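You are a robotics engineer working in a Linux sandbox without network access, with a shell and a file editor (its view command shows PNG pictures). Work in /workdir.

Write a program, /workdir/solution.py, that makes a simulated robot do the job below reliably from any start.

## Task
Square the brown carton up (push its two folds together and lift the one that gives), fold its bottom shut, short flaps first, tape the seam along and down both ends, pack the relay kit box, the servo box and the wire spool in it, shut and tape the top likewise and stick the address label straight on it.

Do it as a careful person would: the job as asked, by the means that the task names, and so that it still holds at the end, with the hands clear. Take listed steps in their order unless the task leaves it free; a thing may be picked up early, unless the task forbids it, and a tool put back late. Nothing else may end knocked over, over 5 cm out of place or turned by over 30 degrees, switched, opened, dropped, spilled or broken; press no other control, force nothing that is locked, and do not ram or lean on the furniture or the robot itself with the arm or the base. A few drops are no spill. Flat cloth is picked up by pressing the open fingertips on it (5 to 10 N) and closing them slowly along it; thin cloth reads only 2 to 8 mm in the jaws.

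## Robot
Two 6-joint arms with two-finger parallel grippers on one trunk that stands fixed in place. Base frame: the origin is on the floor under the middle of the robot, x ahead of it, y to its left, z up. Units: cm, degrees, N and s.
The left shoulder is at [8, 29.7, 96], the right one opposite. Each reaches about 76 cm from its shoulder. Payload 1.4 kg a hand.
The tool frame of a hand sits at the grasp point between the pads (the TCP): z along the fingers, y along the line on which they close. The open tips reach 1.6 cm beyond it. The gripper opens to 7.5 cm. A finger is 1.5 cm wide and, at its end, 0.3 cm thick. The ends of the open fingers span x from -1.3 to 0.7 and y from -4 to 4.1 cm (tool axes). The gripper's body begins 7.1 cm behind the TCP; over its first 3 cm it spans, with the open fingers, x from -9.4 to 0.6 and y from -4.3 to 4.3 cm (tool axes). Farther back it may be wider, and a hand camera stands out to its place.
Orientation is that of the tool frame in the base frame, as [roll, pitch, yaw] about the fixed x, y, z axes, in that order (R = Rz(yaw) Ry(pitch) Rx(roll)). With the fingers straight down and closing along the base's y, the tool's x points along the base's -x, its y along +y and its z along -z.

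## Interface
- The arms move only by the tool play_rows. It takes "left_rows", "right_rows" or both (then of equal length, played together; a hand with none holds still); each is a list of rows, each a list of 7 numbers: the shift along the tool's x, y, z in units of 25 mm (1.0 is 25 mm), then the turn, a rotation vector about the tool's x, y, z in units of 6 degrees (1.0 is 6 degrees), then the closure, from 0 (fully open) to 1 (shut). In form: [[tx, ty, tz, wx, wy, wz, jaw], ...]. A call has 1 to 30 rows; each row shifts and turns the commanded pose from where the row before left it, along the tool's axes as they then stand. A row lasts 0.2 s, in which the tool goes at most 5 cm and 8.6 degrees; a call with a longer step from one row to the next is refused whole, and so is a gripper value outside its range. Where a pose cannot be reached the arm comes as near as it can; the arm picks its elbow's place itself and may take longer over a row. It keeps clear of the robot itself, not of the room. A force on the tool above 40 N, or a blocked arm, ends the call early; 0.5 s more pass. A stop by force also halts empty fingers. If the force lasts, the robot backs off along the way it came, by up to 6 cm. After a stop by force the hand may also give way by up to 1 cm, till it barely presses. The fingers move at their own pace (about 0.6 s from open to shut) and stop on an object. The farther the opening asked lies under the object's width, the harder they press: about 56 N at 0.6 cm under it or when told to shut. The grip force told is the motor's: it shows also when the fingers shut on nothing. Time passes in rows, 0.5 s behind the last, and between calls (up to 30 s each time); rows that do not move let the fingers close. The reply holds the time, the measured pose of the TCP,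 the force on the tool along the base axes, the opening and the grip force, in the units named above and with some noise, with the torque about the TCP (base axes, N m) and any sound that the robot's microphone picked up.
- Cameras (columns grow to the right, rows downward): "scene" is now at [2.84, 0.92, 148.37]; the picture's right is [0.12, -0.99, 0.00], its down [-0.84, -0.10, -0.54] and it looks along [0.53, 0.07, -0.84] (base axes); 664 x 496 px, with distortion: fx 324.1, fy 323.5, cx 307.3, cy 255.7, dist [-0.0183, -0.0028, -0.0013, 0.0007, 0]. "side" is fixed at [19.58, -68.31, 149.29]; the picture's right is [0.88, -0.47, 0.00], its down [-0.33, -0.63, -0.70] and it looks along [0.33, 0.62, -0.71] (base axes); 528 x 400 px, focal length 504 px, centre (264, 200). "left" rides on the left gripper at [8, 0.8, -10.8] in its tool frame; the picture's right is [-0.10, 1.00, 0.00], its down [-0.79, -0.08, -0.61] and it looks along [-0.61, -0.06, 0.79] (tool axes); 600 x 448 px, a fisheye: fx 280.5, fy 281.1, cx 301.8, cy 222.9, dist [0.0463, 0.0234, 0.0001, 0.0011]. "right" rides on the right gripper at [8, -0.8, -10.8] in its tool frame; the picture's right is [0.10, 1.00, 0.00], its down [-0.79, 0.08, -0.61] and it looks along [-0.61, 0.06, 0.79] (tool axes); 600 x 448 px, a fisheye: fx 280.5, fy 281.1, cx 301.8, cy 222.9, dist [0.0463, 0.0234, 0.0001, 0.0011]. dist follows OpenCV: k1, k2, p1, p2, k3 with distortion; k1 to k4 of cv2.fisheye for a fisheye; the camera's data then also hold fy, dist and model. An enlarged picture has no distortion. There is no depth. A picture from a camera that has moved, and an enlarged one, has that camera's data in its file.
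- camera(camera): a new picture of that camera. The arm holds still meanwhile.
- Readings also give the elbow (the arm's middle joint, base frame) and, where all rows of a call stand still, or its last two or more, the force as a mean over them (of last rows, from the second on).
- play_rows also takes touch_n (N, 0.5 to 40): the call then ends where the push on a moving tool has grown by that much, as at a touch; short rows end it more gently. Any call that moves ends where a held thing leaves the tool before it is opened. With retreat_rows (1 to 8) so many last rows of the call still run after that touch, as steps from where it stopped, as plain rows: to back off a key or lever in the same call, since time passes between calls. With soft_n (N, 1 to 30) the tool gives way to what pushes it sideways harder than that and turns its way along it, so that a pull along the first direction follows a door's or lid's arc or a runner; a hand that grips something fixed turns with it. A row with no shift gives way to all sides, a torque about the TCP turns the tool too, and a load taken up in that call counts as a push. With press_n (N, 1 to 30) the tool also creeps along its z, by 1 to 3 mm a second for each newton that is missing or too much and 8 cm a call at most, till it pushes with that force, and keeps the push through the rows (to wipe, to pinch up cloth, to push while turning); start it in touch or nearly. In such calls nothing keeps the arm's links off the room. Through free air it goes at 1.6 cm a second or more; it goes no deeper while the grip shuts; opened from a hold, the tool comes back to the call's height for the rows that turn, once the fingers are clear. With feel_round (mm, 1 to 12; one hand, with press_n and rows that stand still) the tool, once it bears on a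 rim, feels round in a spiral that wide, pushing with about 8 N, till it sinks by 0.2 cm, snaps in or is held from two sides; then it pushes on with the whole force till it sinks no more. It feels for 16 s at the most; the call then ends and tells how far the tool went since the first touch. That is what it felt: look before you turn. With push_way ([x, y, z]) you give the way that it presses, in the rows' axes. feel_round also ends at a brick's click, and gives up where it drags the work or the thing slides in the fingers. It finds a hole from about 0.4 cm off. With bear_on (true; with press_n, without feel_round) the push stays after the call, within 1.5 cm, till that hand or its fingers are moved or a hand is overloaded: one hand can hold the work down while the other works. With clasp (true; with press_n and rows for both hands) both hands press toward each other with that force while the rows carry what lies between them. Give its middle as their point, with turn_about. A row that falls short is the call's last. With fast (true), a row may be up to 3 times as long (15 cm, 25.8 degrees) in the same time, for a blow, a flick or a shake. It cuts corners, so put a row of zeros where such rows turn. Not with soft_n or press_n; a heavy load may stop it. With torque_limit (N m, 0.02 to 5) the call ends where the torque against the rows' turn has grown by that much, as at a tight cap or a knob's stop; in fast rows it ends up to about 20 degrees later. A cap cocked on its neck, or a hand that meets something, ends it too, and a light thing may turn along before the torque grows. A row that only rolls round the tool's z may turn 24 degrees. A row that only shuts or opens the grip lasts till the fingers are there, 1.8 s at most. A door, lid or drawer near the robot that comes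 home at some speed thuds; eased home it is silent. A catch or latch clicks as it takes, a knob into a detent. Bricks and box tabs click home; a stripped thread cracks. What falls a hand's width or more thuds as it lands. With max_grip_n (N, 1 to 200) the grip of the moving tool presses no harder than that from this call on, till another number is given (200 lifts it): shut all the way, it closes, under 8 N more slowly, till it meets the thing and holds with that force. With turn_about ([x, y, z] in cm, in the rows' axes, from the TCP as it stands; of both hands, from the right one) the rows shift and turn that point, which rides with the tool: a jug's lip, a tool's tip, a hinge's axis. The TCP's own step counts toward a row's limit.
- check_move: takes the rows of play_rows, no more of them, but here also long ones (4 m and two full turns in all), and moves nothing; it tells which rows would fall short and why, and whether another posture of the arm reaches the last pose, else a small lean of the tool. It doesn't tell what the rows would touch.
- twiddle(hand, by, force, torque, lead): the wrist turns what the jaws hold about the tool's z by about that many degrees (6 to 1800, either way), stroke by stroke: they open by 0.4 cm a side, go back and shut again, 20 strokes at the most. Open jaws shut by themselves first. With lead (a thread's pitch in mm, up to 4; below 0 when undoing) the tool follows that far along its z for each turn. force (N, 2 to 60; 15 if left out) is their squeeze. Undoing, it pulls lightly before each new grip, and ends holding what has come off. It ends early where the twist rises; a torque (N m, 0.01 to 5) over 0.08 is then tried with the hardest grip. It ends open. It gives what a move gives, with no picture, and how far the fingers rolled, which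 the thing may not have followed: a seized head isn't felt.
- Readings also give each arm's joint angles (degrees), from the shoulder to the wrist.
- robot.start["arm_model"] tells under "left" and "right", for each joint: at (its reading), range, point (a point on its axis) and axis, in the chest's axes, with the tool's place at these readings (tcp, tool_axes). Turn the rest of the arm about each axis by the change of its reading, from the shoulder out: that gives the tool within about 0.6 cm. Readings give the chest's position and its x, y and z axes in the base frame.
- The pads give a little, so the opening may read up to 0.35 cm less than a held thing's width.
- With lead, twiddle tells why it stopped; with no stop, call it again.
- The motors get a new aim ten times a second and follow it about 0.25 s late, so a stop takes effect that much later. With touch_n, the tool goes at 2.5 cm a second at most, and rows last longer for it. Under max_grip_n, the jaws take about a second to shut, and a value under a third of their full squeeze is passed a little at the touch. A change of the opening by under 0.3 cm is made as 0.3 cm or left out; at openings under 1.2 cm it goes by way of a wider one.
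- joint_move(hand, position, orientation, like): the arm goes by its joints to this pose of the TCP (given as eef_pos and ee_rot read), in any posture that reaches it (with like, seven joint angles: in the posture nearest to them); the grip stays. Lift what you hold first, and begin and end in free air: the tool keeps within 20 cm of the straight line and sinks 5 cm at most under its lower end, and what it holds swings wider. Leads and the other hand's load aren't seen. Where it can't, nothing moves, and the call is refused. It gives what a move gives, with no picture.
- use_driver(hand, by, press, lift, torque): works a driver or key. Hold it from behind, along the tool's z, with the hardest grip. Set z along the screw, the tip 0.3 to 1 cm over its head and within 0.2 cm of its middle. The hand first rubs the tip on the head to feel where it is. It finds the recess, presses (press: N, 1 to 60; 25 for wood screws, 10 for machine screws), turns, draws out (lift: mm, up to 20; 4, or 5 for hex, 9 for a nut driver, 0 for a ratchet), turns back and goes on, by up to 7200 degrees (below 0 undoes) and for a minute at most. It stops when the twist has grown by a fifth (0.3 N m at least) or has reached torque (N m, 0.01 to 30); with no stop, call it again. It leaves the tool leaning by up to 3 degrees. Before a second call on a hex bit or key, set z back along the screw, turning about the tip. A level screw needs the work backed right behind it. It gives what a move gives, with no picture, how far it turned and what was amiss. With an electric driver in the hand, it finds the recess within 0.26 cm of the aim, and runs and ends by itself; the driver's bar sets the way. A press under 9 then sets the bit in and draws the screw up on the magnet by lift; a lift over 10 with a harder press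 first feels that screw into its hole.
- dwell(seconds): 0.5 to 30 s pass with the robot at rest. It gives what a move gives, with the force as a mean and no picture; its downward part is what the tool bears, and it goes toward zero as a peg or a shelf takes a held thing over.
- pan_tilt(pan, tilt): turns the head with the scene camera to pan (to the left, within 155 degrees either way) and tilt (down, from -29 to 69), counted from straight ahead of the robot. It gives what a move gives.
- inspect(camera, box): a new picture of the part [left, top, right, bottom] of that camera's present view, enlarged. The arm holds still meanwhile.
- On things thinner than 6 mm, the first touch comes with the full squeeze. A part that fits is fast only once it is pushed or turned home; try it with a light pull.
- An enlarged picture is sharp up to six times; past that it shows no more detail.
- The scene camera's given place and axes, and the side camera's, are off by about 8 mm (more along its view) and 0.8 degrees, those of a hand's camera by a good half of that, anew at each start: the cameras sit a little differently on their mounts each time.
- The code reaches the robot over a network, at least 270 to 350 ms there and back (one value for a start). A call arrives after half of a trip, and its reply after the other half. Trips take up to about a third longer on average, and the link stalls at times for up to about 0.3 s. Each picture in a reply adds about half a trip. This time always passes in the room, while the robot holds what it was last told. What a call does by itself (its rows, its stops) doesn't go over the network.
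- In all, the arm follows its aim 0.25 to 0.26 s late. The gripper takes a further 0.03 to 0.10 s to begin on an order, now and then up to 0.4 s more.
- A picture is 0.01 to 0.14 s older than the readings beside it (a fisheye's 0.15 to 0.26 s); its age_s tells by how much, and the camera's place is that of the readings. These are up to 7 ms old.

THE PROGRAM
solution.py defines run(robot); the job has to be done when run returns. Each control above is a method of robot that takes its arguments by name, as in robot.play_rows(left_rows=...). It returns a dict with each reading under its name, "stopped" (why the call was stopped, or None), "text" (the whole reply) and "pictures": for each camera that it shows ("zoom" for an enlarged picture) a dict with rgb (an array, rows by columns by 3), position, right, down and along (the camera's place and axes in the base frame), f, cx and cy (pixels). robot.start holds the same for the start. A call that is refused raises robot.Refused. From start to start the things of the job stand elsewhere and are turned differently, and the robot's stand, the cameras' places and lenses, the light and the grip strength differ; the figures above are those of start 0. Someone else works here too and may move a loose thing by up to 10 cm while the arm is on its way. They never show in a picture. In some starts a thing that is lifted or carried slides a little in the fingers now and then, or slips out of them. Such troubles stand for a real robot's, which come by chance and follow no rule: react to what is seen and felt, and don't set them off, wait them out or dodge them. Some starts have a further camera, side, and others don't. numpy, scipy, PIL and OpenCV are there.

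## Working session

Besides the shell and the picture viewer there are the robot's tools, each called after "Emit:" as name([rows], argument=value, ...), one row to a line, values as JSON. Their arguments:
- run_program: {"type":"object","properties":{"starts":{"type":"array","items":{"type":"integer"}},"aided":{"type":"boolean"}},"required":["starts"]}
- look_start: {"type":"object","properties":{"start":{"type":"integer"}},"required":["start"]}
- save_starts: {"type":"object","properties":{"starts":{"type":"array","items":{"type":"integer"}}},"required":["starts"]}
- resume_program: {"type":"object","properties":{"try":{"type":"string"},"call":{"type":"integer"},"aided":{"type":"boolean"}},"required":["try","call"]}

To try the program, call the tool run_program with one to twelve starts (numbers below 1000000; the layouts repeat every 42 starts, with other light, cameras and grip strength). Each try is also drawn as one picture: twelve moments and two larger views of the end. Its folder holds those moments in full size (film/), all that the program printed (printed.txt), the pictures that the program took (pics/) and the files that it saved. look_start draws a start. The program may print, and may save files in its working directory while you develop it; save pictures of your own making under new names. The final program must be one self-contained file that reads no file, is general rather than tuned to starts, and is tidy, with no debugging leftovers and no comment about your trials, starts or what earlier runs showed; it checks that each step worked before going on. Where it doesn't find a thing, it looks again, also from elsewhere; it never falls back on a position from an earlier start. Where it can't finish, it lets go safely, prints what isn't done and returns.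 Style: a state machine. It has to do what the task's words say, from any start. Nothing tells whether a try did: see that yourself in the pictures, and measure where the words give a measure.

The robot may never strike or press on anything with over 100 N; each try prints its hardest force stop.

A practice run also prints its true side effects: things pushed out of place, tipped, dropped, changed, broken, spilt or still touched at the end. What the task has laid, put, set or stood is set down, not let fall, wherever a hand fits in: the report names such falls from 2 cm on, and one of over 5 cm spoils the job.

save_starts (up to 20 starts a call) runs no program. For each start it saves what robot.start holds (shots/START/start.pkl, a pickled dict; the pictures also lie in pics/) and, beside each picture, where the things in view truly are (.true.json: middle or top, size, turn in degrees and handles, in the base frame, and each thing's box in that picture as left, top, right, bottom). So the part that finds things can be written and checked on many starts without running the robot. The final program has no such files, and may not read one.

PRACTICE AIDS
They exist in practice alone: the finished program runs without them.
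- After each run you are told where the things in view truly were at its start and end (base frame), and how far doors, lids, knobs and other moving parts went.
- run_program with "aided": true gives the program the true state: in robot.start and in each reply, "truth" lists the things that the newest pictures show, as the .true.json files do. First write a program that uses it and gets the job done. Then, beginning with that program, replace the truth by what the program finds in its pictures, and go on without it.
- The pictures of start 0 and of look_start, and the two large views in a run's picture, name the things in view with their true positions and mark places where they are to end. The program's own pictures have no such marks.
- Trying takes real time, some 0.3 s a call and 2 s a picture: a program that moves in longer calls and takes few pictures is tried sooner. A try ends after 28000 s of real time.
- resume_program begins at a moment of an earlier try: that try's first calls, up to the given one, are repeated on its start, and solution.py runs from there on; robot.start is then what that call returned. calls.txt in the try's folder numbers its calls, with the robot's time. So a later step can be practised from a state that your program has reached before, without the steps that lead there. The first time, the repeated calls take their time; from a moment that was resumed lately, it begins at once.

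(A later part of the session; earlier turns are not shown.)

```bash
cd /workdir; cat src/a_geom.py src/b_arm.py src/c_motion.py
```

```text
import re
from collections import Counter, namedtuple

import cv2
import numpy as np
from scipy import ndimage, optimize
from scipy.spatial.transform import Rotation

X, Y, Z = np.eye(3)
LEFT, RIGHT = 'left', 'right'
HANDS = (LEFT, RIGHT)
SIGN = {LEFT: 1, RIGHT: -1}
OTHER = {LEFT: RIGHT, RIGHT: LEFT}


class Failed(Exception):
    """A step did not work."""


class Moved(Failed):
    """A thing is no longer where it was seen."""


# ---------------------------------------------------------------- geometry (cm, degrees)

def vec(*values):
    return np.array(values, float)


def unit(v):
    return v / np.linalg.norm(v, axis=-1, keepdims=True)


def cos(a):
    return np.cos(np.radians(a))


def sin(a):
    return np.sin(np.radians(a))


def wrap(a, period=360):
    return (a + period / 2) % period - period / 2


def heading(v):
    return float(np.degrees(np.arctan2(v[1], v[0])))


def turn(rotvec):
    return Rotation.from_rotvec(np.radians(rotvec)).as_matrix()


def rotvec(R):
    return np.degrees(Rotation.from_matrix(R).as_rotvec())


def rot(axis, angle):
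    """Rotations about a coordinate axis (0, 1, 2); the angle may be an array."""
    angle = np.asarray(angle, float)
    R = np.zeros(angle.shape + (3, 3))
    i, j = (axis + 1) % 3, (axis + 2) % 3
    R[..., axis, axis] = 1
    R[..., i, i] = R[..., j, j] = cos(angle)
    R[..., j, i] = sin(angle)
    R[..., i, j] = -sin(angle)
    return R


def rx(angle):
    return rot(0, angle)


def ry(angle):
    return rot(1, angle)


def rz(angle):
    return rot(2, angle)


def grid(*axes):
    """All combinations of the given values, one array for each axis."""
    return [a.ravel().astype(float) for a in np.meshgrid(*axes, indexing='ij')]


def steps_between(a, b, step, angle):
    need = max(np.linalg.norm(b[0] - a[0]) / step, np.linalg.norm(rotvec(a[1].T @ b[1])) / angle)
    return max(1, int(np.ceil(need - 1e-9)))


def between(a, b, count):
    """Poses from just after a up to b."""
    w = rotvec(a[1].T @ b[1])
    return [(a[0] + (b[0] - a[0]) * k / count, a[1] @ turn(w * k / count)) for k in range(1, count + 1)]


class Box:
    """An oriented box; with `corner` its upright edges are rounded."""

    def __init__(self, centre, half, R=np.eye(3), corner=0.0):
        self.centre, self.half, self.R, self.corner = np.array(centre, float), np.array(half, float), R, corner

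    def distance(self, points):
        d = np.abs((points - self.centre) @ self.R) - self.half
        flat = np.hypot(np.maximum(d[..., 0] + self.corner, 0), np.maximum(d[..., 1] + self.corner, 0))
        flat += np.minimum(np.maximum(d[..., 0], d[..., 1]) + self.corner, 0) - self.corner
        return np.hypot(np.maximum(flat, 0), np.maximum(d[..., 2], 0)) + np.minimum(np.maximum(flat, d[..., 2]), 0)


def gap(balls, boxes):
    """Least distance, up to 8 cm, between each set of balls (..., n, 4) and the boxes."""
    least = np.full(balls.shape[:-2], 8.0)
    for box in boxes:
        local = np.abs((balls[..., :3] - box.centre) @ box.R) - box.half
        rough = np.maximum(np.maximum(local[..., 0], local[..., 1]), local[..., 2]) - balls[..., 3]
        near = rough < least[..., None]
        if near.any():
            rough[near] = box.distance(balls[near][:, :3]) - balls[near][:, 3]
            least = np.minimum(least, rough.min(-1))
    return least


def ball_gap(balls, others):
    d = np.linalg.norm(balls[..., :, None, :3] - others[..., None, :, :3], axis=-1)
    return (d - balls[..., :, None, 3] - others[..., None, :, 3]).min((-1, -2))


# ---------------------------------------------------------------- the arms: kinematics and shape

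LIMITS = np.array([[-148, 173], [-88, 118], [2, 175], [-88, 88], [2, 178], [-118, 118]], float)
STIFFNESS = vec(280, 280, 280, 13.5, 13.5, 13.5)        # of the joints, N m / rad
LEVERS = vec(55, 55, 45, 30, 25, 18)                    # cm that the hand sweeps per radian of a joint
TIP = vec(0, 0, 1.6)                                    # the fingertips in the tool frame
DOWN = np.diag([-1.0, 1.0, -1.0])                       # fingers down, hand camera toward the robot
PLATE = Box([0, 0, 81.5], [15.5, 45, 5.3])              # the arms stand on it
BODY = [Box([0, 0, 81.3], [17, 42, 5])] + [Box([4.5, y, 95], [8.8, 8.8, 9], corner=8.8) for y in (-30, 30)]
FINGER = np.array([(.4, .15, 1.4, .25), (-.3, .15, 1.4, .25), (.4, .35, 0, .4), (-1.4, .35, 0, .4),
                   (.1, .7, -2, .75), (-1.4, .7, -2, .75), (-2.8, .7, -2, .75), (-.3, 1.2, -4.2, 1.2),
                   (-2.8, 1.2, -4.2, 1.2), (-5.3, 1.2, -4.2, 1.2), (-7.8, 1.4, -5.8, 1.3)])
PALM = np.array([(x, y, -7.5, 1.5) for x in (-8, -5.5, -3, -.4) for y in (-3.1, 0, 3.1)]
                + [(-4.2, 0, z, 2.9) for z in (-10.5, -13.5, -16.6)] + [(-7.7, 0, -9.5, 1.8)]
                + [(x, 0, -12.2, .9) for x in (0, 2, 4, 6)] + [(9, 0, -12, 1.9)])
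TIP_BALLS, FINGER_BALLS = 8, 22                         # so many leading balls of a hand are fingertips and fingers
UP_TO_WRIST = slice(-10)


def shoulder_base(hand):
    return vec(6, 30 * SIGN[hand], 96)


def forward(hand, q):
    """Joint points, joint axes, TCP and tool axes for joint angles (..., 6)."""
    q, s = np.asarray(q, float), SIGN[hand]
    a = [q[..., k, None] for k in range(6)]
    out = cos(a[0]) * X - s * sin(a[0]) * Y
    across = np.cross(Z, out)
    base = shoulder_base(hand) + 0 * out
    shoulder = base + 2 * out
    elbow = shoulder + 26.4 * (sin(a[1]) * out + cos(a[1]) * Z)
    fore = a[1] + a[2]
    wrist = elbow + 24.5 * (sin(fore) * out + cos(fore) * Z) + 6 * (sin(fore) * Z - cos(fore) * out)
    pitch = fore + a[3] - 90
    link, up = cos(pitch) * out - sin(pitch) * Z, sin(pitch) * out + cos(pitch) * Z
    hub = wrist + 7.4 * link
    z = sin(a[4]) * link - s * cos(a[4]) * across
    x = -cos(a[5]) * up + s * sin(a[5]) * np.cross(z, up)
    points = np.stack([base, shoulder, elbow, wrist, hub, hub], -2)
    axes = np.stack([-s * Z + 0 * out, across, across, across, s * up, -s * z], -2)
    return points, axes, hub + 16.63 * z + 4.4 * x, np.stack([x, np.cross(z, x), z], -1)


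def inverse(hand, p, R):
    """Joint angles for tool poses, and how many degrees they keep from the joints' ends."""
    s, x, z = SIGN[hand], R[..., 0], R[..., 2]
    hub = p - 4.4 * x - 16.63 * z - shoulder_base(hand)
    radius = np.hypot(hub[..., 0], hub[..., 1])
    out = hub * vec(1, 1, 0) / radius[..., None]
    pitch = np.arctan2(-z[..., 2], (z * out).sum(-1))
    side = np.arcsin(np.clip((z * np.cross(Z, out)).sum(-1), -1, 1))
    r, h = radius - 2 - 7.4 * np.cos(pitch), hub[..., 2] + 7.4 * np.sin(pitch)
    upper, fore = 26.4, np.hypot(24.5, 6)
    bend = np.arccos(np.clip((r * r + h * h - upper ** 2 - fore ** 2) / (2 * upper * fore), -1, 1))
    q2 = np.arctan2(r, h) - np.arctan2(fore * np.sin(bend), upper + fore * np.cos(bend))
    q4 = bend + np.arctan2(6, 24.5)
    x0 = -np.sin(pitch)[..., None] * out - np.cos(pitch)[..., None] * Z
    roll = np.arctan2((x * np.cross(z, x0)).sum(-1), (x * x0).sum(-1))
    q = np.degrees(np.stack([-s * np.arctan2(hub[..., 1], hub[..., 0]), q2, q4,
                             wrap(np.pi / 2 + pitch - q2 - q4, 2 * np.pi), np.pi / 2 + s * side, -s * roll], -1))
    stretch = 8 * (upper + fore - 0.5 - np.hypot(r, h))
    return q, np.minimum(joint_room(q), stretch)


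def joint_room(q):
    return np.minimum(q - LIMITS[:, 0], LIMITS[:, 1] - q).min(-1)


def hand_balls(opening, load=()):
    finger = FINGER + vec(0, opening / 2, 0, 0)
    both = np.stack([finger, finger * vec(1, -1, 1, 1)], 1).reshape(-1, 4)
    return np.vstack([both, PALM, np.reshape(load, (-1, 4))])


def arm_balls(hand, q, opening=0.0, load=()):
    """Balls (..., n, 4) that cover the hand, what it carries, and the arm."""
    points, axes, p, R = forward(hand, q)
    local = hand_balls(opening, load)
    shoulder, elbow, wrist, hub = (points[..., k, :] for k in (1, 2, 3, 4))
    across, up = axes[..., 1, :], SIGN[hand] * axes[..., 4, :]
    crook = elbow + 6 * np.cross(unit(wrist - elbow), across)
    links = [(hub + k * up, 3.2) for k in (4, 7)] + [(wrist + k * across, 3.3) for k in (-1.5, 1.5)]
    links += [((wrist + hub) / 2 + 5 * up, 3.0)]
    links += [(crook + (wrist - crook) * k, 3.7) for k in (0, .2, .4, .6, .8)]
    links += [(shoulder + (elbow - shoulder) * k, 4.3) for k in (.2, .4, .6, .8, 1)]
    centres = np.concatenate([p[..., None, :] + local[:, :3] @ np.swapaxes(R, -1, -2),
                              np.stack([c for c, _ in links], -2)], -2)
    radii = np.r_[local[:, 3], [r for _, r in links]]
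    return np.concatenate([centres, np.broadcast_to(radii[:, None], centres.shape[:-1] + (1,))], -1)


def pressing(hand, pose, force, at=TIP):
    """The pose to command so that the soft joints stand at `pose` while the point `at` pushes with `force`."""
    q = inverse(hand, *pose)[0]
    points, axes, p, R = forward(hand, q)
    torque = np.cross(axes, (p + R @ at - points) / 100) @ np.asarray(force, float)
    return forward(hand, q + np.degrees(torque / STIFFNESS))[2:]


def pointing(yaw, pitch, roll=0):
    """Tool axes with the fingers toward `yaw`, `pitch` below level; at roll 0 the hand camera is underneath."""
    return rz(yaw) @ ry(np.asarray(pitch) - 90) @ DOWN @ rz(roll)


def tip_at(point, R):
    return point - R @ TIP, R


# ---------------------------------------------------------------- moving the arms

class Arms:
    """Keeps the commanded poses, plans ways round obstacles and plays them as rows."""

    def __init__(self, robot, obstacles):
        self.robot, self.obstacles, self.reply = robot, obstacles, robot.start
        self.aim = {hand: self.pose(hand) for hand in HANDS}
        self.jaw = {hand: 0.0 for hand in HANDS}
        self.load = {hand: () for hand in HANDS}
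        self.astray = set()                             # hands whose commanded pose is only roughly known
        self.random = np.random.default_rng(0)

    def pose(self, hand):
        R = Rotation.from_euler('xyz', self.reply[hand + '_ee_rot'], degrees=True).as_matrix()
        return np.array(self.reply[hand + '_eef_pos']), R

    def point(self, hand, local=TIP):
        p, R = self.pose(hand)
        return p + R @ local

    def opening(self, hand):
        return self.reply[hand + '_grip_width']

    def balls(self, hand):
        return arm_balls(hand, inverse(hand, *self.pose(hand))[0], self.opening(hand), self.load[hand])

    def play(self, paths, jaws=None, jaws_over=(0, 0), **options):
        """Plays lists of poses for one or both hands; the jaws change over the given share of them.

        Returns whether every row ran."""
        count = max(len(path) for path in paths.values())
        before, rows = dict(self.jaw), {}
        self.jaw.update(jaws or {})
        for hand, path in paths.items():
            paths[hand] = path = [self.aim[hand]] + path + path[-1:] * (count - len(path))
            jaw = np.interp(np.arange(1, count + 1) / count, np.add(jaws_over, [-1e-6, 0]), [before[hand], self.jaw[hand]])
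            rows[hand] = [[*map(float, a[1].T @ (b[0] - a[0]) / 2.5), *map(float, rotvec(a[1].T @ b[1]) / 6), float(j)]
                          for a, b, j in zip(path, path[1:], jaw)]
            self.aim[hand] = path[-1]
        for first in range(0, count, 30):
            self.reply = self.robot.play_rows(**{h + '_rows': r[first:first + 30] for h, r in rows.items()}, **options)
            stopped = self.reply['stopped']
            if stopped or 'out of reach' in self.reply['text']:
                row = re.search(r'on the row (\d+)', stopped or '')
                self.astray.update(paths)
                for hand, path in paths.items():
                    self.aim[hand] = self.pose(hand)
                    if row:
                        self.aim[hand] = self._stop_on(path, min(first + int(row.group(1)), count), self.aim[hand][0])
                return False
        return True

    @staticmethod
    def _stop_on(path, row, place):
        start, way = path[max(0, row - 4)][0], path[row][0] - path[max(0, row - 4)][0]
        return start + way * ((place - start) @ way) / max(way @ way, 1e-9), path[row][1]

    def follow(self, stations, step=2.5, jaws=None, **options):
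        """Goes in straight lines through stations, each a dict of poses for the hands that move."""
        last, paths = dict(self.aim), {hand: [] for hand in stations[0]}
        for station in stations:
            count = max(steps_between(last[hand], station[hand], step, 3 * min(step, 2.5)) for hand in paths)
            for hand in paths:
                paths[hand] += between(last[hand], station[hand], count)
            last = station
        return self.play(paths, jaws, **options)

    def line(self, hand, *poses, jaw=None, **options):
        return self.follow([{hand: pose} for pose in poses], jaws=None if jaw is None else {hand: jaw}, **options)

    def shift(self, hand, by, **options):
        return self.line(hand, (self.aim[hand][0] + by, self.aim[hand][1]), **options)

    def grip(self, hands, jaw, **options):
        """Opens or shuts the jaws of hands at rest; returns the narrowest opening."""
        self.play({hand: [self.aim[hand]] * 4 for hand in hands}, dict.fromkeys(hands, jaw), **options)
        return min(self.opening(hand) for hand in hands)

    def wait(self, seconds):
        self.reply = self.robot.dwell(seconds=seconds)

    def resettle(self, hand):
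        """Makes the commanded pose of a hand in free air known again."""
        if hand in self.astray:
            p, R = self.aim[hand]
            self.reply = self.robot.joint_move(hand=hand, position=p.tolist(), like=np.insert(inverse(hand, p, R)[0], 2, 0).tolist(),
                                               orientation=Rotation.from_matrix(R).as_euler('xyz', degrees=True).tolist())
            self.astray.discard(hand)

    def travel(self, goals, jaw=None, room=2.0):
        """Takes hands to poses by ways that keep clear of everything: together where they can, else one after the other."""
        for _ in range(3):
            paths = {hand: self._path(hand, goal, jaw, room) for hand, goal in goals.items()}
            count = max(len(path) for path in paths.values())
            if len(paths) == 2:
                balls = [arm_balls(hand, np.array([inverse(hand, *pose)[0] for pose in path + path[-1:] * (count - len(path))]),
                                   7.5, self.load[hand])[:, ::2] for hand, path in paths.items()]
                if ball_gap(*balls).min() < 4:
                    for hand, goal in goals.items():
                        self.travel({hand: goal}, jaw, room)
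                    return
            late = 1 - 2 / max(count, 2)
            if self.play(paths, None if jaw is None else dict.fromkeys(goals, jaw), (late, late)):
                return
            room += 1
        raise Failed('an arm is blocked')

    def _path(self, hand, goal, jaw, room):
        opening = self.opening(hand) if jaw is None else max(self.opening(hand), 7.5 * (1 - jaw))
        end, spare = inverse(hand, *goal)
        if spare < 0:
            raise Failed('a pose is out of reach')
        way, path = self._find_way(hand, inverse(hand, *self.aim[hand])[0], end, opening, room), []
        for a, b in zip(way, way[1:]):
            count = max(1, int(np.abs(np.radians(b - a) * LEVERS).max() / 6))
            while True:
                poses = list(zip(*forward(hand, np.linspace(a, b, count + 1))[2:]))
                if all(steps_between(u, v, 4.2, 8.2) == 1 for u, v in zip(poses, poses[1:])):
                    break
                count += 1 + count // 6
            path += poses[1:] + poses[-1:]
        return path

    def _find_way(self, hand, start, end, opening, room):
        boxes, other = self.obstacles(), self.balls(OTHER[hand])[TIP_BALLS::2] + vec(0, 0, 0, 1)

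        def gaps(q):
            balls = arm_balls(hand, q, opening, self.load[hand])
            return np.stack([gap(balls, [box]) for box in boxes] + [gap(balls[..., UP_TO_WRIST, :], BODY), ball_gap(balls, other)], -1)

        def sweep(a, b):
            return np.linalg.norm(np.radians(b - a) * LEVERS, axis=-1)

        ends = [(q, gaps(q) - 0.3) for q in (start, end)]

        def free(a, b):
            q = np.linspace(a, b, 2 + int(sweep(a, b) / 1.5))
            need = np.minimum(room, np.minimum(*[g + 0.1 * sweep(e, q)[:, None] for e, g in ends]))
            return bool((gaps(q) >= need).all())

        if free(start, end):
            return [start, end]
        trees = [[(start, None)], [(end, None)]]
        for attempt in range(1500):
            tree, opposite = trees[attempt % 2], trees[1 - attempt % 2]
            root = tree[self.random.integers(len(tree))][0]
            target = root + self.random.normal(size=6) * vec(1, 1, 1, 1.5, 1.5, 2) * self.random.uniform(3, 25)
            if attempt < 8:
                p, R = forward(hand, tree[0][0])[2:]
                target = inverse(hand, p + (4 + 2 * attempt) * (Z if attempt % 4 < 2 else -R[:, 2]), R)[0]
            target = np.clip(target, LIMITS[:, 0] + 6, LIMITS[:, 1] - 6)
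            target[2], target[4] = max(target[2], 30), np.clip(target[4], 15, 165)
            near = min(tree, key=lambda node: sweep(node[0], target))
            if not free(near[0], target):
                continue
            tree.append((target, near))
            meet = min(opposite, key=lambda node: sweep(node[0], target))
            if free(target, meet[0]):
                way = self._branch(tree[-1])[::-1] + self._branch(meet)
                way = way[::-1] if attempt % 2 else way
                short = [0]
                while short[-1] < len(way) - 1:
                    here = short[-1]
                    short.append(next(k for k in range(len(way) - 1, here, -1) if k == here + 1 or free(way[here], way[k])))
                return [way[k] for k in short]
        raise Failed('no free way for the %s arm' % hand)

    @staticmethod
    def _branch(node):
        way = []
        while node:
            way.append(node[0])
            node = node[1]
        return way
```

```bash
cd /workdir; cat src/d_shot.py src/e_carton.py src/e_fit.py
```

```text
# ---------------------------------------------------------------- pictures

TABLE = 74.0                                            # height of the table top
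CUBE = np.stack(grid((-1, 1), (-1, 1), (-1, 1)), -1)
DIRECTIONS = np.stack([cos(np.arange(0, 360, 7.5)), sin(np.arange(0, 360, 7.5))])


def cuboid(half, centre=(0, 0, 0)):
    return CUBE * half + centre


def cylinder(radius, half, centre=(0, 0, 0)):
    a, z = grid(range(0, 360, 10), (-half, half))
    return np.stack([radius * cos(a), radius * sin(a), z], -1) + centre


def placed(points, place):
    """Points of a thing that stands on the table at (x, y, heading)."""
    return points @ rz(place[2]).T + vec(place[0], place[1], TABLE)


def disc(radius):
    size = 2 * max(1, int(round(radius))) + 1
    return cv2.getStructuringElement(cv2.MORPH_ELLIPSE, (size, size))


class Shot:
    """A picture with its camera; colours are log ratios against the grey of the table."""

    def __init__(self, picture, mount=np.zeros(6), grey=None, arms=np.zeros((0, 4))):
        self.picture = picture
        self.height, self.width = picture['rgb'].shape[:2]
        self.mounted(mount)
        self.focal, self.middle = vec(picture['f'], picture.get('fy', picture['f'])), vec(picture['cx'], picture['cy'])
        self.free = ~self.covered(arms)
        logs = np.log(cv2.GaussianBlur(picture['rgb'].astype(np.float32), (0, 0), 0.7) + 8)
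        tones = np.stack([logs[..., 0] - logs[..., 1], logs[..., 2] - logs[..., 1], logs.mean(-1)], -1)
        if grey is None:
            some = tones[::4, ::4].reshape(-1, 3)
            some = some[(np.abs(some[:, 0] - 0.03) < 0.17) & (np.abs(some[:, 1] + 0.08) < 0.22)]
            grey = np.median(some[some[:, 2] >= np.median(some[:, 2])], 0)
        self.grey = grey
        self.red, self.blue, self.light = np.moveaxis(tones - grey, -1, 0)

    def mounted(self, mount):
        """Corrects the camera's given place by a shift and a turn in its own axes."""
        axes = np.array([self.picture[k] for k in ('right', 'down', 'along')], float)
        self.origin, self.axes = self.picture['position'] + mount[:3] @ axes, turn(mount[3:]).T @ axes
        return self

    def _bend(self, plane):
        model, k = self.picture.get('model'), self.picture.get('dist')
        r2 = (plane ** 2).sum(-1, keepdims=True)
        if model == 'fisheye':
            angle = np.arctan(np.sqrt(r2))
            return plane * angle * np.polyval([*k[::-1], 1], angle ** 2) / np.maximum(np.sqrt(r2), 1e-9)
        if model == 'radial':
            r2, p = np.minimum(r2, 4), vec(k[3], k[2])
            return plane * (np.polyval([k[4], k[1], k[0], 1], r2) + 2 * (plane @ p)[..., None]) + r2 * p
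        return plane

    def pixels(self, points):
        v = (points - self.origin) @ self.axes.T
        return self._bend(v[..., :2] / np.maximum(v[..., 2:], 1e-3)) * self.focal + self.middle

    def rays(self, pixels):
        plane = bent = (pixels - self.middle) / self.focal
        if self.picture.get('model') == 'fisheye':
            angle = radius = np.maximum(np.linalg.norm(bent, axis=-1, keepdims=True), 1e-9)
            for _ in range(12):
                angle = (angle + radius / np.polyval([*self.picture['dist'][::-1], 1], angle ** 2)) / 2
            plane = bent / radius * np.tan(np.minimum(angle, 1.5))
        else:
            for _ in range(5):
                plane = plane + bent - self._bend(plane)
        return unit(np.concatenate([plane, np.ones_like(plane[..., :1])], -1) @ self.axes)

    def shadow(self, points, z=TABLE):
        """Where the lines of sight through the points meet the level z."""
        way = points - self.origin
        return (self.origin + way * (z - self.origin[2]) / np.minimum(way[..., 2:], -1e-3))[..., :2]

    def ground(self, pixels, z=TABLE):
        return self.shadow(self.origin + self.rays(pixels), z)

    def scale(self, points):
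        """Pixels to the centimetre."""
        return self.focal[0] / np.linalg.norm(points - self.origin, axis=-1)

    def shows(self, points):
        pixels = self.pixels(points)
        return ((pixels > 1) & (pixels < (self.width - 2, self.height - 2))).all(-1)

    def sample(self, image, points, order=1):
        pixels = self.pixels(points)
        return ndimage.map_coordinates(image.astype(np.float32), [pixels[..., 1], pixels[..., 0]], order=order, mode='nearest')

    def area(self, points):
        """The mask of the convex outline of some points."""
        mask = np.zeros((self.height, self.width), np.uint8)
        pixels = np.clip(self.pixels(points), -3000, 3000).astype(np.int32)
        return cv2.fillConvexPoly(mask, cv2.convexHull(pixels), 1) > 0

    def covered(self, balls):
        mask = np.zeros((self.height, self.width), np.uint8)
        balls = balls[(balls[:, :3] - self.origin) @ self.axes[2] > 8]
        for pixel, radius in zip(self.pixels(balls[:, :3]), 1.15 * balls[:, 3] * self.scale(balls[:, :3])):
            cv2.circle(mask, (int(pixel[0]), int(pixel[1])), int(radius), 1, -1)
        return mask > 0

    def colour(self, name):
        r, b, light = self.red, self.blue, self.light
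        if name == 'card':
            return (r > 0.07) & (r < 0.28) & (r - b > 0.25) & (b > -0.45) & (b < -0.8 * r) & (light < 0.1)
        if name == 'tape':
            return (r > 0.26) & (b < -0.4) & (b > -1.0) & (r < 0.6)
        if name == 'red':
            return (r > 0.42) & (b > -0.3 * r - 0.1)
        if name == 'yellow':
            return (b < -0.5) & (r < 0.23)
        if name == 'blue':
            return b - r > 0.5
        if name == 'dark':
            return (light < -0.7) & (r - b < 0.2)
        return (np.abs(r) < 0.08) & (np.abs(b) < 0.12) & (light > -0.35)

    def blobs(self, mask, least, most, z=TABLE):
        """Outlines (in pixels) of the patches whose hulls cover so many square centimetres at the level z."""
        found = []
        for contour in cv2.findContours(mask.astype(np.uint8), cv2.RETR_EXTERNAL, cv2.CHAIN_APPROX_SIMPLE)[0]:
            if cv2.contourArea(contour) > 12:
                pixels = contour[:, 0].astype(float)
                size = cv2.contourArea(cv2.convexHull(self.ground(pixels, z).astype(np.float32)))
                if least < size < most:
                    found.append((size, pixels))
        return [pixels for _, pixels in sorted(found, key=lambda blob: -blob[0])]

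    def misfit(self, outline, points):
        """By how much the points stand out beyond an outline, in each direction."""
        grown = 0.5 / self.scale(points.mean(0))
        return (self.shadow(points) @ DIRECTIONS).max(0) - (self.ground(outline) @ DIRECTIONS).max(0) - grown

    def fit(self, outline, shape, headings):
        """The place (x, y, heading) at which a convex shape has this outline, and the misfit left."""
        seen = (self.ground(outline) @ DIRECTIONS).max(0) + 0.5 / self.scale(np.r_[self.ground(outline).mean(0), TABLE])
        middle = self.ground((outline.min(0) + outline.max(0)) / 2, TABLE + shape[:, 2].mean())

        def misfit(place):
            return (self.shadow(placed(shape, place)) @ DIRECTIONS).max(0) - seen

        starts = [np.r_[middle - (rz(a) @ shape.mean(0))[:2], a] for a in headings]
        best = optimize.least_squares(misfit, min(starts, key=lambda place: misfit(place).std()), loss='cauchy', f_scale=0.3)
        return best.x, float(np.abs(best.fun).mean())


# ---------------------------------------------------------------- the carton

LENGTH, WIDTH, DEPTH, FLAP, BOARD = 21.0, 15.0, 10.1, 7.5, 0.33
LONG, SHORT = (0, 2), (1, 3)                            # numbers of the walls
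WALLS, FLAPS, FAR_FLAPS = range(4), range(4, 8), range(8, 12)       # numbers of the panels


class Carton:
    """Four walls, hinged to a parallelogram, with four flaps at each end; it rests on the table at (x, y, heading).

    Its x runs along the seam and its z to the end that is being worked on; `tilt` turns it about x, to 90 when it lies on
    a long wall. `corner` is 2 when it is flat and 90 when it is square. Flaps are open at 0 and shut at 90; the first four
    belong to the working end. `contents` holds the places of the packed things in the carton's own axes."""

    def __init__(self, place, tilt=0.0, corner=90.0, flaps=(0,) * 8, contents=()):
        self.place, self.tilt, self.corner, self.flaps = np.array(place, float), tilt, corner, np.array(flaps, float)
        self.R, self.contents = rz(place[2]) @ rx(tilt), dict(contents)
        across = vec(cos(corner), sin(corner), 0)
        way = np.tile([X, across, -X, -across], (3, 1))
        out, up, short = np.cross(way, Z), np.repeat([1, 1, -1], 4)[:, None] * Z, np.arange(12) % 2
        angle = np.r_[np.zeros(4), self.flaps][:, None]
        along, face = cos(angle) * up - sin(angle) * out, cos(angle) * out + sin(angle) * up
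        flap = np.arange(12) > 3
        hinges = np.tile([-WIDTH * across, LENGTH * X, WIDTH * across, -LENGTH * X], (3, 1)) / 2
        hinges += up * np.where(flap, DEPTH / 2 - BOARD * short, -DEPTH / 2)[:, None]
        self.half = np.c_[np.where(short, WIDTH, LENGTH) / 2 - 0.2 * flap * (1 + short), np.full(12, BOARD / 2),
                          np.where(flap, FLAP, DEPTH) / 2]
        self.axes = self.R @ np.stack([np.cross(face, along), face, along], -1)
        middles = (hinges + along * self.half[:, 2:] + face * BOARD / 2) @ self.R.T
        points = middles[:, None] + (CUBE * self.half[:, None]) @ np.swapaxes(self.axes, 1, 2)
        self.centre = vec(place[0], place[1], TABLE - points[..., 2].min())
        self.hinges, self.middles, self.points = self.centre + hinges @ self.R.T, self.centre + middles, self.centre + points

    def but(self, **changes):
        return Carton(**{**{key: getattr(self, key) for key in ('place', 'tilt', 'corner', 'flaps', 'contents')}, **changes})

    def folded(self, walls, angle):
        flaps = self.flaps.copy()
        flaps[list(walls)] = angle
        return self.but(flaps=flaps)

    def toward(self, goal, share):
        return self.but(**{key: (1 - share) * getattr(self, key) + share * getattr(goal, key) for key in ('place', 'tilt', 'corner')})

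    def half_turned(self):
        """The same standing carton, counted from its opposite wall."""
        return self.but(place=self.place + vec(0, 0, 180), flaps=self.flaps[[2, 3, 0, 1, 6, 7, 4, 5]],
                        contents={name: place * vec(-1, -1, 1) for name, place in self.contents.items()})

    def facing(self, course):
        """The same standing carton, with a heading within 90 degrees of `course`."""
        carton = self if abs(wrap(self.place[2] - course)) <= 90 else self.half_turned()
        return carton.but(place=vec(*self.place[:2], course + wrap(carton.place[2] - course)))

    def other_end(self):
        """The same carton, with the other end as the working end."""
        return Carton(self.place, wrap(self.tilt + 180), 180 - self.corner, self.flaps[[6, 5, 4, 7, 2, 1, 0, 3]])

    def at(self, *local):
        return self.centre + self.R @ local

    def on_top(self, x, y, z=0.0):
        """A point counted from the middle of the shut working end."""
        return self.at(x, y, z + DEPTH / 2 + BOARD)

    def outward(self, wall):
        return self.axes[wall, :, 1]

    def panels(self, numbers=range(12), padding=0.0):
        """Boxes for the panels, padded on the outside."""
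        return [Box(self.middles[k] + padding / 2 * self.axes[k, :, 1], self.half[k] + padding / 2 * Y, self.axes[k]) for k in numbers]

    def hull(self):
        local = (self.points.reshape(-1, 3) - self.centre) @ self.R
        return Box(self.at(*(local.max(0) + local.min(0)) / 2), np.ptp(local, axis=0) / 2, self.R)

    def frame(self):
        """Points along the edges of the panels."""
        shares = np.array([(x, 0, z) for x in np.linspace(-1, 1, 7) for z in (-1, 1)] + [(-1, 0, 0), (1, 0, 0)])
        return (self.middles[:, None] + (shares * self.half[:, None]) @ np.swapaxes(self.axes, 1, 2)).reshape(-1, 3)


# ---------------------------------------------------------------- seeing how the carton stands

RIM = np.array([(a, 0, b) if k else (b, 0, a) for k in (0, 1) for b in (-1, 1) for a in np.linspace(-0.88, 0.88, 7)])
RIM_WAYS = np.repeat([Z, X], len(RIM) // 2, 0)


class CartonFit:
    """Rates how well a carton explains a picture, by the card within its outline and the contrast along its edges."""

    def __init__(self, shot, near):
        self.shot = shot
        self.scale = scale = shot.scale(near)
        self.shrink = min(1.0, 4 / scale)
        vote = np.where(shot.colour('card') | shot.colour('tape'), 1.0, -1.0) * shot.free
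        self.vote = cv2.resize(vote, None, fx=self.shrink, fy=self.shrink, interpolation=cv2.INTER_AREA)
        self.cell = 1 / (self.shrink * scale) ** 2
        slopes = np.array([np.gradient(cv2.GaussianBlur(image, (0, 0), 0.05 * scale))[::-1]
                           for image in (shot.light, shot.red - shot.blue)]) * scale
        across = np.linalg.norm(np.einsum('dk,cdvu->kcvu', DIRECTIONS[:, :24:3], slopes), axis=1)
        across = across / (across + 0.5)
        self.contrast = np.array([cv2.GaussianBlur((across[k] - 0.5 * across[k - 4] - 0.1) * shot.free, (0, 0), 0.15 * scale)
                                  for k in range(8)])

    def outline(self, carton):
        mask = np.zeros(self.vote.shape, np.uint8)
        pixels = np.clip((self.shot.pixels(carton.points) + 0.5) * self.shrink - 0.5, -2000, 2000)
        for corners in np.round(16 * pixels).astype(np.int32):
            cv2.fillConvexPoly(mask, cv2.convexHull(corners), 1, shift=4)
        return mask

    def area_score(self, carton):
        return self.cell * self.vote[self.outline(carton) > 0].sum()

    def edges(self, carton):
        """The contrast at the points of the panels' rims that are in sight, and the length that each point stands for.

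        Rims that fall together in the picture share their length."""
        turned = np.swapaxes(carton.axes, 1, 2)
        points = (carton.middles[:, None] + (RIM * carton.half[:, None]) @ turned).reshape(-1, 3)
        ways, lengths = (RIM_WAYS @ turned).reshape(-1, 3), (carton.half @ RIM_WAYS.T).ravel() / 3.5
        local = (points - carton.middles[:, None]) @ carton.axes
        eye = (self.shot.origin - carton.middles[:, None]) @ carton.axes
        share = local[..., 1] / (local[..., 1] - eye[..., 1] + 1e-9)
        through = np.abs(local + share[..., None] * (eye - local))[..., ::2] < carton.half[:, None, ::2]
        seen = ~((share > 0.003) & (share < 1) & through.all(-1)).any(0) & self.shot.shows(points)
        pixels = self.shot.pixels(points[seen])
        ways = (self.shot.pixels(points[seen] + ways[seen]) - pixels) @ (1, 1j) / self.scale + 1e-9
        lengths, ways, spots = lengths[seen] * np.abs(ways), ways / np.abs(ways), pixels @ (1, 1j) / self.scale
        apart = (spots - spots[:, None]) / ways[:, None]
        common = np.clip((lengths + lengths[:, None]) / 2 - np.abs(apart.real), 0, np.minimum(lengths, lengths[:, None]))
        common *= np.maximum(1 - (apart.imag / 0.7) ** 2, 0) * np.maximum(1 - 10 * (ways / ways[:, None]).imag ** 2, 0)
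        normal = np.round(np.angle(ways) / np.pi * 8 + 4) % 8
        return ndimage.map_coordinates(self.contrast, [normal, pixels[:, 1], pixels[:, 0]], order=1), lengths ** 2 / common.sum(1)

    def score(self, carton):
        contrast, lengths = self.edges(carton)
        return self.area_score(carton) + 1.5 * contrast @ lengths

    def centred(self, carton):
        """The carton, slid to where its outline covers the most card."""
        mask = self.outline(carton)
        left, top, width, height = cv2.boundingRect(mask)
        if min(width, height) < 4:
            return carton
        reach = int(14 / np.sqrt(self.cell))
        vote = np.pad(self.vote, reach).astype(np.float32)[top:top + height + 2 * reach, left:left + width + 2 * reach]
        by = cv2.minMaxLoc(cv2.matchTemplate(vote, mask[top:top + height, left:left + width].astype(np.float32), cv2.TM_CCORR))[3]
        pixel = self.shot.pixels(carton.centre) + (np.array(by) - reach) / self.shrink
        return carton.but(place=np.r_[self.shot.ground(pixel, carton.centre[2]), carton.place[2]])

    def refined(self, carton, steps, flaps=(), rigid=False):
        """Climbs to the best fit, by steps of the given sizes (cm); only the named flaps may move."""
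        moves = np.eye(12)[:4] * vec(1, 1, 5, 7, *[0] * 8)
        if carton.tilt == 0:
            moves = np.vstack([moves, moves[2] - 0.7 * moves[3]])
        else:
            moves = np.vstack([moves, moves[3] + np.r_[-0.9 * sin(carton.corner) * carton.R[:2, 0], np.zeros(10)]])
        moves = np.vstack([moves[:3] if rigid or carton.corner < 5 else moves, 10 * np.eye(12)[[4 + k for k in flaps]]])
        state, best = np.r_[carton.place, carton.corner, carton.flaps], self.score(carton)
        for step in steps:
            for _ in range(12):
                before = best
                for move in np.vstack([moves, -moves]):
                    new = state + step * move
                    trial = carton.but(place=new[:3], corner=max(new[3], 2), flaps=new[4:])
                    score = self.score(trial)
                    if score > best:
                        state, best, carton = new, score, trial
                if best < before + 0.05:
                    break
        return carton

    def best(self, guess, flaps=(), rigid=False):
        """The fit that a guess leads to, with the named flaps free to stand at any angle."""
        starts = [guess] + [self.centred(guess.but(place=guess.place + a * Z)) for a in (-25, -12, 0, 12, 25)]
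        carton = self.refined(max(starts, key=self.area_score), (1.5, 0.6), (), rigid)
        for _ in range(2):
            for k in flaps:
                angles = np.arange(-40, 92 if k in LONG else 130, 3.0)
                carton = max((carton.folded([k], a) for a in angles), key=self.score)
            carton = self.refined(carton, (0.8, 0.3, 0.12), flaps, rigid)
        return carton

    def doubt(self, carton):
        """The share of a band along the outline that shows card on the wrong side of it."""
        mask, band = self.outline(carton), disc(1.5 / np.sqrt(self.cell))
        inner, outer = (mask > 0) & (cv2.erode(mask, band) == 0), (mask == 0) & (cv2.dilate(mask, band) > 0)
        wrong = np.maximum(-self.vote[inner], 0).sum() + 0.5 * np.maximum(self.vote[outer], 0).sum()
        return (wrong + 20) / (np.abs(self.vote[inner | outer]).sum() + 20)


def find_carton(shot, like):
    """The two likeliest ways in which a carton, with its flaps as they were, stands in a wide picture."""
    fit, guesses = CartonFit(shot, like.centre), []
    stances = [(tilt, like.corner) for tilt in {0, 90, like.tilt}] if like.corner > 30 else []
    if like.flaps.max() < 30:
        stances += [(90, 2), (90, 55), (0, 60)]
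    for blob in shot.blobs(opened(shot.colour('card') | shot.colour('tape'), 2), 220, 3000)[:3]:
        middle = shot.ground((blob.min(0) + blob.max(0)) / 2, TABLE + 6)
        guesses += [fit.centred(like.but(place=np.r_[middle, like.place[2] + a], tilt=tilt, corner=corner))
                    for tilt, corner in stances for a in range(-90, 90, 15)]
    guesses = [fit.refined(guess, (1.5, 0.6)) for guess in sorted(guesses, key=fit.area_score)[-6:]]
    return sorted(guesses, key=fit.score)[:-3:-1]
```

```bash
cd /workdir; cat src/e_things.py src/f_calibrate.py src/g_room.py src/i_eyes.py
```

```text
# ---------------------------------------------------------------- finding the things on the table

ITEMS = {'relay kit box': ('blue', vec(4.1, 2.6, 1.5)), 'servo box': ('yellow', vec(3.2, 2.3, 1.7)),
         'wire spool': ('red', vec(2.6, 2.6, 1.6))}     # colour and half sizes
SPOOL = 'wire spool'
LABEL = vec(5.7, 3.8, 0)
FEED_HEIGHT = 7.5
HANDLE, ROLL = vec(6.2, 1.0, 2.0), vec(12.9, 1.45, 0)   # the gun, from the middle of its handle, x toward the nose
GUN_HEIGHT, ROLL_RADIUS = 2.9, 5.3


def best_of(fits, within):
    fits = [fit for fit in fits if fit[1] < within]
    return min(fits, key=lambda fit: fit[1])[0] if fits else None


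def closed(mask, radius):
    return cv2.morphologyEx(mask.astype(np.uint8), cv2.MORPH_CLOSE, disc(radius)) > 0


def opened(mask, radius):
    return cv2.morphologyEx(mask.astype(np.uint8), cv2.MORPH_OPEN, disc(radius)) > 0


def item_shape(name, floor=0.0):
    half = ITEMS[name][1]
    return (cylinder(half[0], half[2]) if name == SPOOL else cuboid(half)) + (floor + half[2]) * Z


def find_item(shot, name, floor=0.0, within=0.45):
    mask = shot.colour(ITEMS[name][0])
    if name == SPOOL:
        body = opened(closed(mask | shot.colour('dark'), 1), 1)
        parts = ndimage.label(body)[0]
        mask = body & np.isin(parts, np.flatnonzero(np.bincount(parts[mask], minlength=1) > 10))
    fits = [shot.fit(blob, item_shape(name, floor), range(0, 180, 15)) for blob in shot.blobs(closed(mask, 2), 12, 400)[:6]]
    return best_of(fits, within)


def find_label(shot):
    """The label on its feeder, heading away from its free end."""
    fits = []
    for feeder in shot.blobs(opened(shot.colour('dark'), 1), 110, 520):
        inside = cv2.fillConvexPoly(np.zeros_like(shot.light, np.uint8), cv2.convexHull(feeder.astype(np.int32)), 1) > 0
        radius = 0.45 * shot.scale(np.r_[shot.ground(feeder).mean(0), TABLE])
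        paper = opened(closed(inside & (shot.light > -0.35), radius), 2 * radius)
        for blob in shot.blobs(paper, 60, 120, TABLE + FEED_HEIGHT):
            place, misfit = shot.fit(blob, cuboid(LABEL, FEED_HEIGHT * Z), range(0, 180, 15))
            ends = [placed(cuboid(vec(5, 6, 3.75), vec(3.3, 0, 3.75)), place + vec(0, 0, a)) for a in (0, 180)]
            place[2] = wrap(place[2] + 180 * np.argmin([np.abs(shot.misfit(feeder, end)).mean() for end in ends]))
            fits.append((place, misfit))
    return best_of(fits, 0.45)


def find_gun(shot):
    """The tape gun lying on its side."""
    drum, grip = cylinder(ROLL_RADIUS, 2.4, ROLL + GUN_HEIGHT * Z), cuboid(HANDLE, GUN_HEIGHT * Z)
    fits = []
    for roll in shot.blobs(opened(shot.colour('tape'), 1), 80, 240):
        for handle in shot.blobs(opened(shot.colour('red'), 1), 20, 110):
            a, b = (shot.ground((blob.min(0) + blob.max(0)) / 2, TABLE + GUN_HEIGHT) for blob in (handle, roll))
            if 10 < np.linalg.norm(b - a) < 16:
                fit = optimize.least_squares(
                    lambda place: np.r_[shot.misfit(roll, placed(drum, place)), shot.misfit(handle, placed(grip, place))],
                    np.r_[a, heading(b - a) - heading(ROLL)], loss='cauchy', f_scale=0.3)
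                fits.append((fit.x, np.abs(fit.fun).mean()))
    return best_of(fits, 0.6)


def find_flat(shot):
    """The flat carton, heading from the fold that stays down to the fold that lifts."""
    mask = shot.colour('card')
    radius = shot.scale(np.r_[shot.ground(vec(shot.width, shot.height) / 2), TABLE])
    shape = Carton(vec(0, 0, 0), 90, 2).points.reshape(-1, 3) - TABLE * Z
    fits = [shot.fit(blob, shape, range(0, 180, 10)) for blob in shot.blobs(opened(closed(mask, 0.5 * radius), 1), 600, 1300)]
    place = best_of(fits, 0.8)
    if place is not None:
        x, y = grid(np.arange(1.5, 4.6, 0.15), np.r_[-11.5:-6:0.5, 6.5:12:0.5])
        slots = [shot.sample(shot.light, placed(np.stack([-x, y, 0 * x + 1], -1), place + vec(0, 0, a))) for a in (0, 180)]
        place[2] = wrap(place[2] + 180 * np.argmin([slot.reshape(-1, 22).min(0).mean() for slot in slots]))
    return place


def find_edge(shot, near, known):
    """The table's near edge as (x, y, heading across the table): the line that best parts table from floor."""
    x, y = grid(np.arange(-40, 40.1, 1), np.arange(-40, 40.1, 1))
    points = np.stack([x + near[0], y + near[1], 0 * x + TABLE], -1)[np.hypot(x, y) < 40]
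    points = points[shot.shows(points) & (shot.sample(known | ~shot.free, points, 0) == 0)]
    vote = np.where(shot.sample(shot.colour('table'), points, 0) > 0, 1.0, -1.0)
    best = []
    for course in heading(near) + np.arange(-50, 51, 1.0):
        depth = points @ rz(course)[:, 0]
        order = np.argsort(depth)
        before = -np.cumsum(vote[order])
        before[depth[order] > near @ rz(course)[:, 0]] = -np.inf
        best.append((before.max(), depth[order][before.argmax()], course))
    _, depth, course = max(best)
    return vec(depth * cos(course), depth * sin(course), course)


def find_leaflet(shot, edge, known):
    """The foot of the leaflet: the largest patch of print outside the `known` mask."""
    busy = cv2.morphologyEx(shot.light.astype(np.float32), cv2.MORPH_GRADIENT, np.ones((3, 3))) > 0.13
    radius = shot.scale(np.r_[shot.ground(vec(shot.width, shot.height) / 2), TABLE])
    paper = closed(shot.light > -0.3, radius)
    blobs = shot.blobs(opened(closed(busy & paper & shot.free & ~known, 3 * radius), 4 * radius), 700, 6000)
    if not blobs:
        return None
    local = shot.ground(blobs[0]) @ rz(edge[2])[:2, :2]
    foot = local[local[:, 0] < local[:, 0].min() + 10]
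    return np.r_[rz(edge[2])[:2, :2] @ (foot[:, 0].min(), (foot[:, 1].min() + foot[:, 1].max()) / 2), edge[2]]


def matches(first, second, usable):
    """Pixel pairs of the same features in two pictures from nearly one place."""
    u, v = np.meshgrid(np.arange(0, first.width, 1.0), np.arange(0, first.height, 1.0))
    source = second.pixels(first.origin + 85 * first.rays(np.stack([u, v], -1))).astype(np.float32)
    inside = ((source > 2) & (source < (second.width - 3, second.height - 3))).all(-1)
    images = [first.light.astype(np.float32), cv2.remap(second.light.astype(np.float32), source, None, cv2.INTER_CUBIC)]
    a, b = (np.clip(128 + 200 * (image - cv2.GaussianBlur(image, (0, 0), 6)), 0, 255).astype(np.uint8) for image in images)
    start = cv2.goodFeaturesToTrack(a, 400, 0.01, 5, mask=cv2.erode((inside & usable).astype(np.uint8), disc(9)), blockSize=5)
    if start is None:
        return np.zeros((0, 2)), np.zeros((0, 2))
    end, found, _ = cv2.calcOpticalFlowPyrLK(a, b, start, None, winSize=(13, 13), maxLevel=2)
    back, found_back, _ = cv2.calcOpticalFlowPyrLK(b, a, end, None, winSize=(13, 13), maxLevel=2)
    good = (found & found_back)[:, 0].astype(bool) & (np.abs(back - start).max((1, 2)) < 0.2)
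    return start[good, 0].astype(float), second.pixels(first.origin + 85 * first.rays(end[good, 0].astype(float)))


def find_mount(shots, usable):
    """How the head camera sits on its mount, from pictures at several pans and tilts.

    Every feature fixes the direction in which it shifts; those that lie on the table also fix by how much."""
    pairs = [(other, *matches(shots[0], other, usable)) for other in shots[1:]]

    def misfit(mount):
        first, parts = shots[0].mounted(mount), []
        for other, here, there in pairs:
            rays = first.rays(here)
            on_table = first.origin + rays * (TABLE + 1 - first.origin[2]) / np.minimum(rays[:, 2:], -0.1)
            expected = other.mounted(mount).pixels(on_table)
            way = unit(other.pixels(on_table + rays) - expected)
            off = there - expected
            parts += [off[:, 0] * way[:, 1] - off[:, 1] * way[:, 0], 0.5 * (off * way).sum(-1)]
        return np.concatenate(parts + [0.2 * mount])

    mount = np.zeros(6)
    for spread in (1.5, 0.3):
        mount = optimize.least_squares(misfit, mount, loss='cauchy', f_scale=spread).x
    return mount


# ---------------------------------------------------------------- what stands where

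SOLIDS = {                                              # centre, half sizes and corner radius, in a thing's own axes
    **{name: [(half[2] * Z, half, half[0] * (name == SPOOL))] for name, (_, half) in ITEMS.items()},
    'label': [((3.4, 0, 3.8), (5.1, 6, 3.8), 0), ((0, 0, FEED_HEIGHT), (5.7, 3.8, 0.1), 0)],
    'gun': [((0, 0, 2.5), (6.3, 1.1, 2.5), 0), ((12.9, 1.45, 3), (5.3, 5.3, 3), 5.3), ((19.5, -2.3, 2.9), (5, 3.6, 2.9), 1)],
    'leaflet': [((11 + 1.2 * k, 0, 2.2 + 4.4 * k), (11 - 0.4 * k, 22, 2.3), 0) for k in range(6)],
    'wall': [((0, 20, 30), (150, 20, 80), 0)],
}


class Room:
    """The places (x, y, heading) of the things, and of the table's near edge, heading across the table."""

    def __init__(self):
        self.places, self.edge = {}, None

    def boxes(self, *without):
        boxes = [Box([50, 0, TABLE - 20], [200, 200, 20])]
        for name, place in self.places.items():
            if name not in without:
                boxes += [Box(placed(np.array(c, float), place), half, rz(place[2]), corner) for c, half, corner in SOLIDS[name]]
        return boxes

    def on_table(self, points):
        return (points - vec(*self.edge[:2], TABLE)) @ rz(self.edge[2])[:, 0]

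    def room_round(self, carton):
        """How far the carton keeps from the things, the robot and the table's edge."""
        points = carton.frame()
        low = points[points[:, 2] < TABLE + 2]
        return min(gap(np.c_[points, 0 * points[:, 0]], self.boxes()[1:] + [PLATE]), self.on_table(low).min() + 2.5)

    def lets_through(self, course):
        need = min(0.8, self.room_round(course[0]) - 0.3)
        return all(self.room_round(carton) > need for carton in course[1:])


class Courses:
    """Candidate courses of poses (candidate, step) for one hand, with the room (cm) that the tightest pose of each leaves.

    Six degrees of a joint's play count as a centimetre."""

    def __init__(self, hand, p, R, cost=0.0, opening=0.0, load=()):
        self.hand, self.opening, self.load = hand, opening, load
        self.p = np.broadcast_to(p, np.broadcast_shapes(p.shape, R.shape[:-1]))
        self.R = np.broadcast_to(R, self.p.shape + (3,))
        self.q, spare = inverse(hand, self.p, self.R)
        self.room = np.minimum(spare, 84 - np.abs(self.q[..., 4] - 90)).min(-1) / 6
        self.cost, self.checks = cost + 0 * self.room, []
        self.clear(BODY, part=UP_TO_WRIST, slack=0.3)

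    def clear(self, boxes, steps=slice(None), part=slice(None), weight=1.0, slack=0.0):
        """Asks that a part of the arm keeps clear of the boxes at some steps."""
        self.checks.append((boxes, steps, part, weight, slack))
        return self

    def ranked(self, count=1, enough=2.0):
        """The best courses; the checks are made lazily, most promising courses first."""
        hope = np.minimum(self.room, enough) - self.cost
        order = [k for k in np.argsort(-hope) if self.room[k] > 0]
        found = []
        for first in range(0, len(order), 60):
            some = order[first:first + 60]
            if len(found) == count and found[-1].score >= hope[some[0]]:
                break
            balls, room = arm_balls(self.hand, self.q[some], self.opening, self.load), self.room[some]
            for boxes, steps, part, weight, slack in self.checks:
                alive = room > 0
                if alive.any():
                    room[alive] = np.minimum(room[alive], weight * (gap(balls[alive][:, steps, part], boxes).min(-1) + slack))
            found += [Plan(min(r, enough) - self.cost[k], {self.hand: list(zip(self.p[k], self.R[k]))}, b, k)
                      for k, r, b in zip(some, room, balls) if r > 0]
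            found = sorted(found, key=lambda plan: -plan.score)[:count]
        return found

    def best(self, enough=2.0):
        return (self.ranked(1, enough) or [None])[0]


Plan = namedtuple('Plan', 'score poses balls number goal', defaults=(None,) * 3)     # poses: a course for each hand
FINGERS, BEYOND_TIPS, BEYOND_FINGERS = slice(TIP_BALLS, FINGER_BALLS), slice(TIP_BALLS, None), slice(FINGER_BALLS, None)


def top(plans, goal=None):
    best = max((plan for plan in plans if plan), key=lambda plan: plan.score, default=None)
    return best._replace(goal=goal) if best and goal else best


def best_pair(first, second, count, goal=None):
    """The best two courses that keep the hands apart when they are played together."""
    ones = first.ranked(count)
    twos = second.ranked(count) if ones else []
    best = None
    for a, b in sorted(((a, b) for a in ones for b in twos), key=lambda two: -two[0].score - two[1].score)[:200]:
        apart = ball_gap(a.balls, b.balls).min() - 0.5
        score = min(a.score, b.score, apart)
        if apart > 0 and (best is None or score > best.score):
            best = Plan(score, {**a.poses, **b.poses}, goal=goal)
            if score < apart:
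                break
    return best


class Eyes:
    """Takes pictures with the head camera and the hand cameras."""

    def __init__(self, robot, arms):
        self.robot, self.arms = robot, arms
        self.mount, self.grey, self.view = np.zeros(6), None, None

    def _shot(self, picture):
        balls = np.vstack([self.arms.balls(hand) for hand in HANDS])
        return Shot(picture, self.mount, self.grey, balls + vec(0, 0, 0, 0.8))

    def turn_head(self, pan, tilt):
        self.robot.pan_tilt(pan=float(pan), tilt=float(np.clip(tilt, 30, 68)))
        self.view = self._shot(self.robot.camera(camera='scene')['pictures']['scene'])
        self.grey = self.view.grey
        return self.view

    def calibrate(self):
        """Looks round, finds how the camera sits on its mount and returns the pictures."""
        shots = [self.turn_head(pan, tilt) for pan, tilt in ((0, 57), (0, 36), (32, 62), (-32, 62))]
        self.mount = find_mount(shots, shots[0].free)
        return [shot.mounted(self.mount) for shot in shots]

    def close_up(self, point, radius):
        """An enlarged picture of what lies within the radius of a point."""
        way = unit(point - self.view.origin)
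        if way @ self.view.axes[2] < cos(16):
            self.turn_head(heading(way), np.degrees(np.arcsin(-way[2])))
        middle, half = self.view.pixels(point), radius * self.view.scale(point) * vec(1.33, 1)
        box = np.clip([middle - half, middle + half], 0, (self.view.width, self.view.height))
        return self._shot(self.robot.inspect(camera='scene', box=[int(v) for v in box.ravel()])['pictures']['zoom'])

    def from_hand(self, hand):
        return Shot(self.robot.camera(camera=hand)['pictures'][hand])
```

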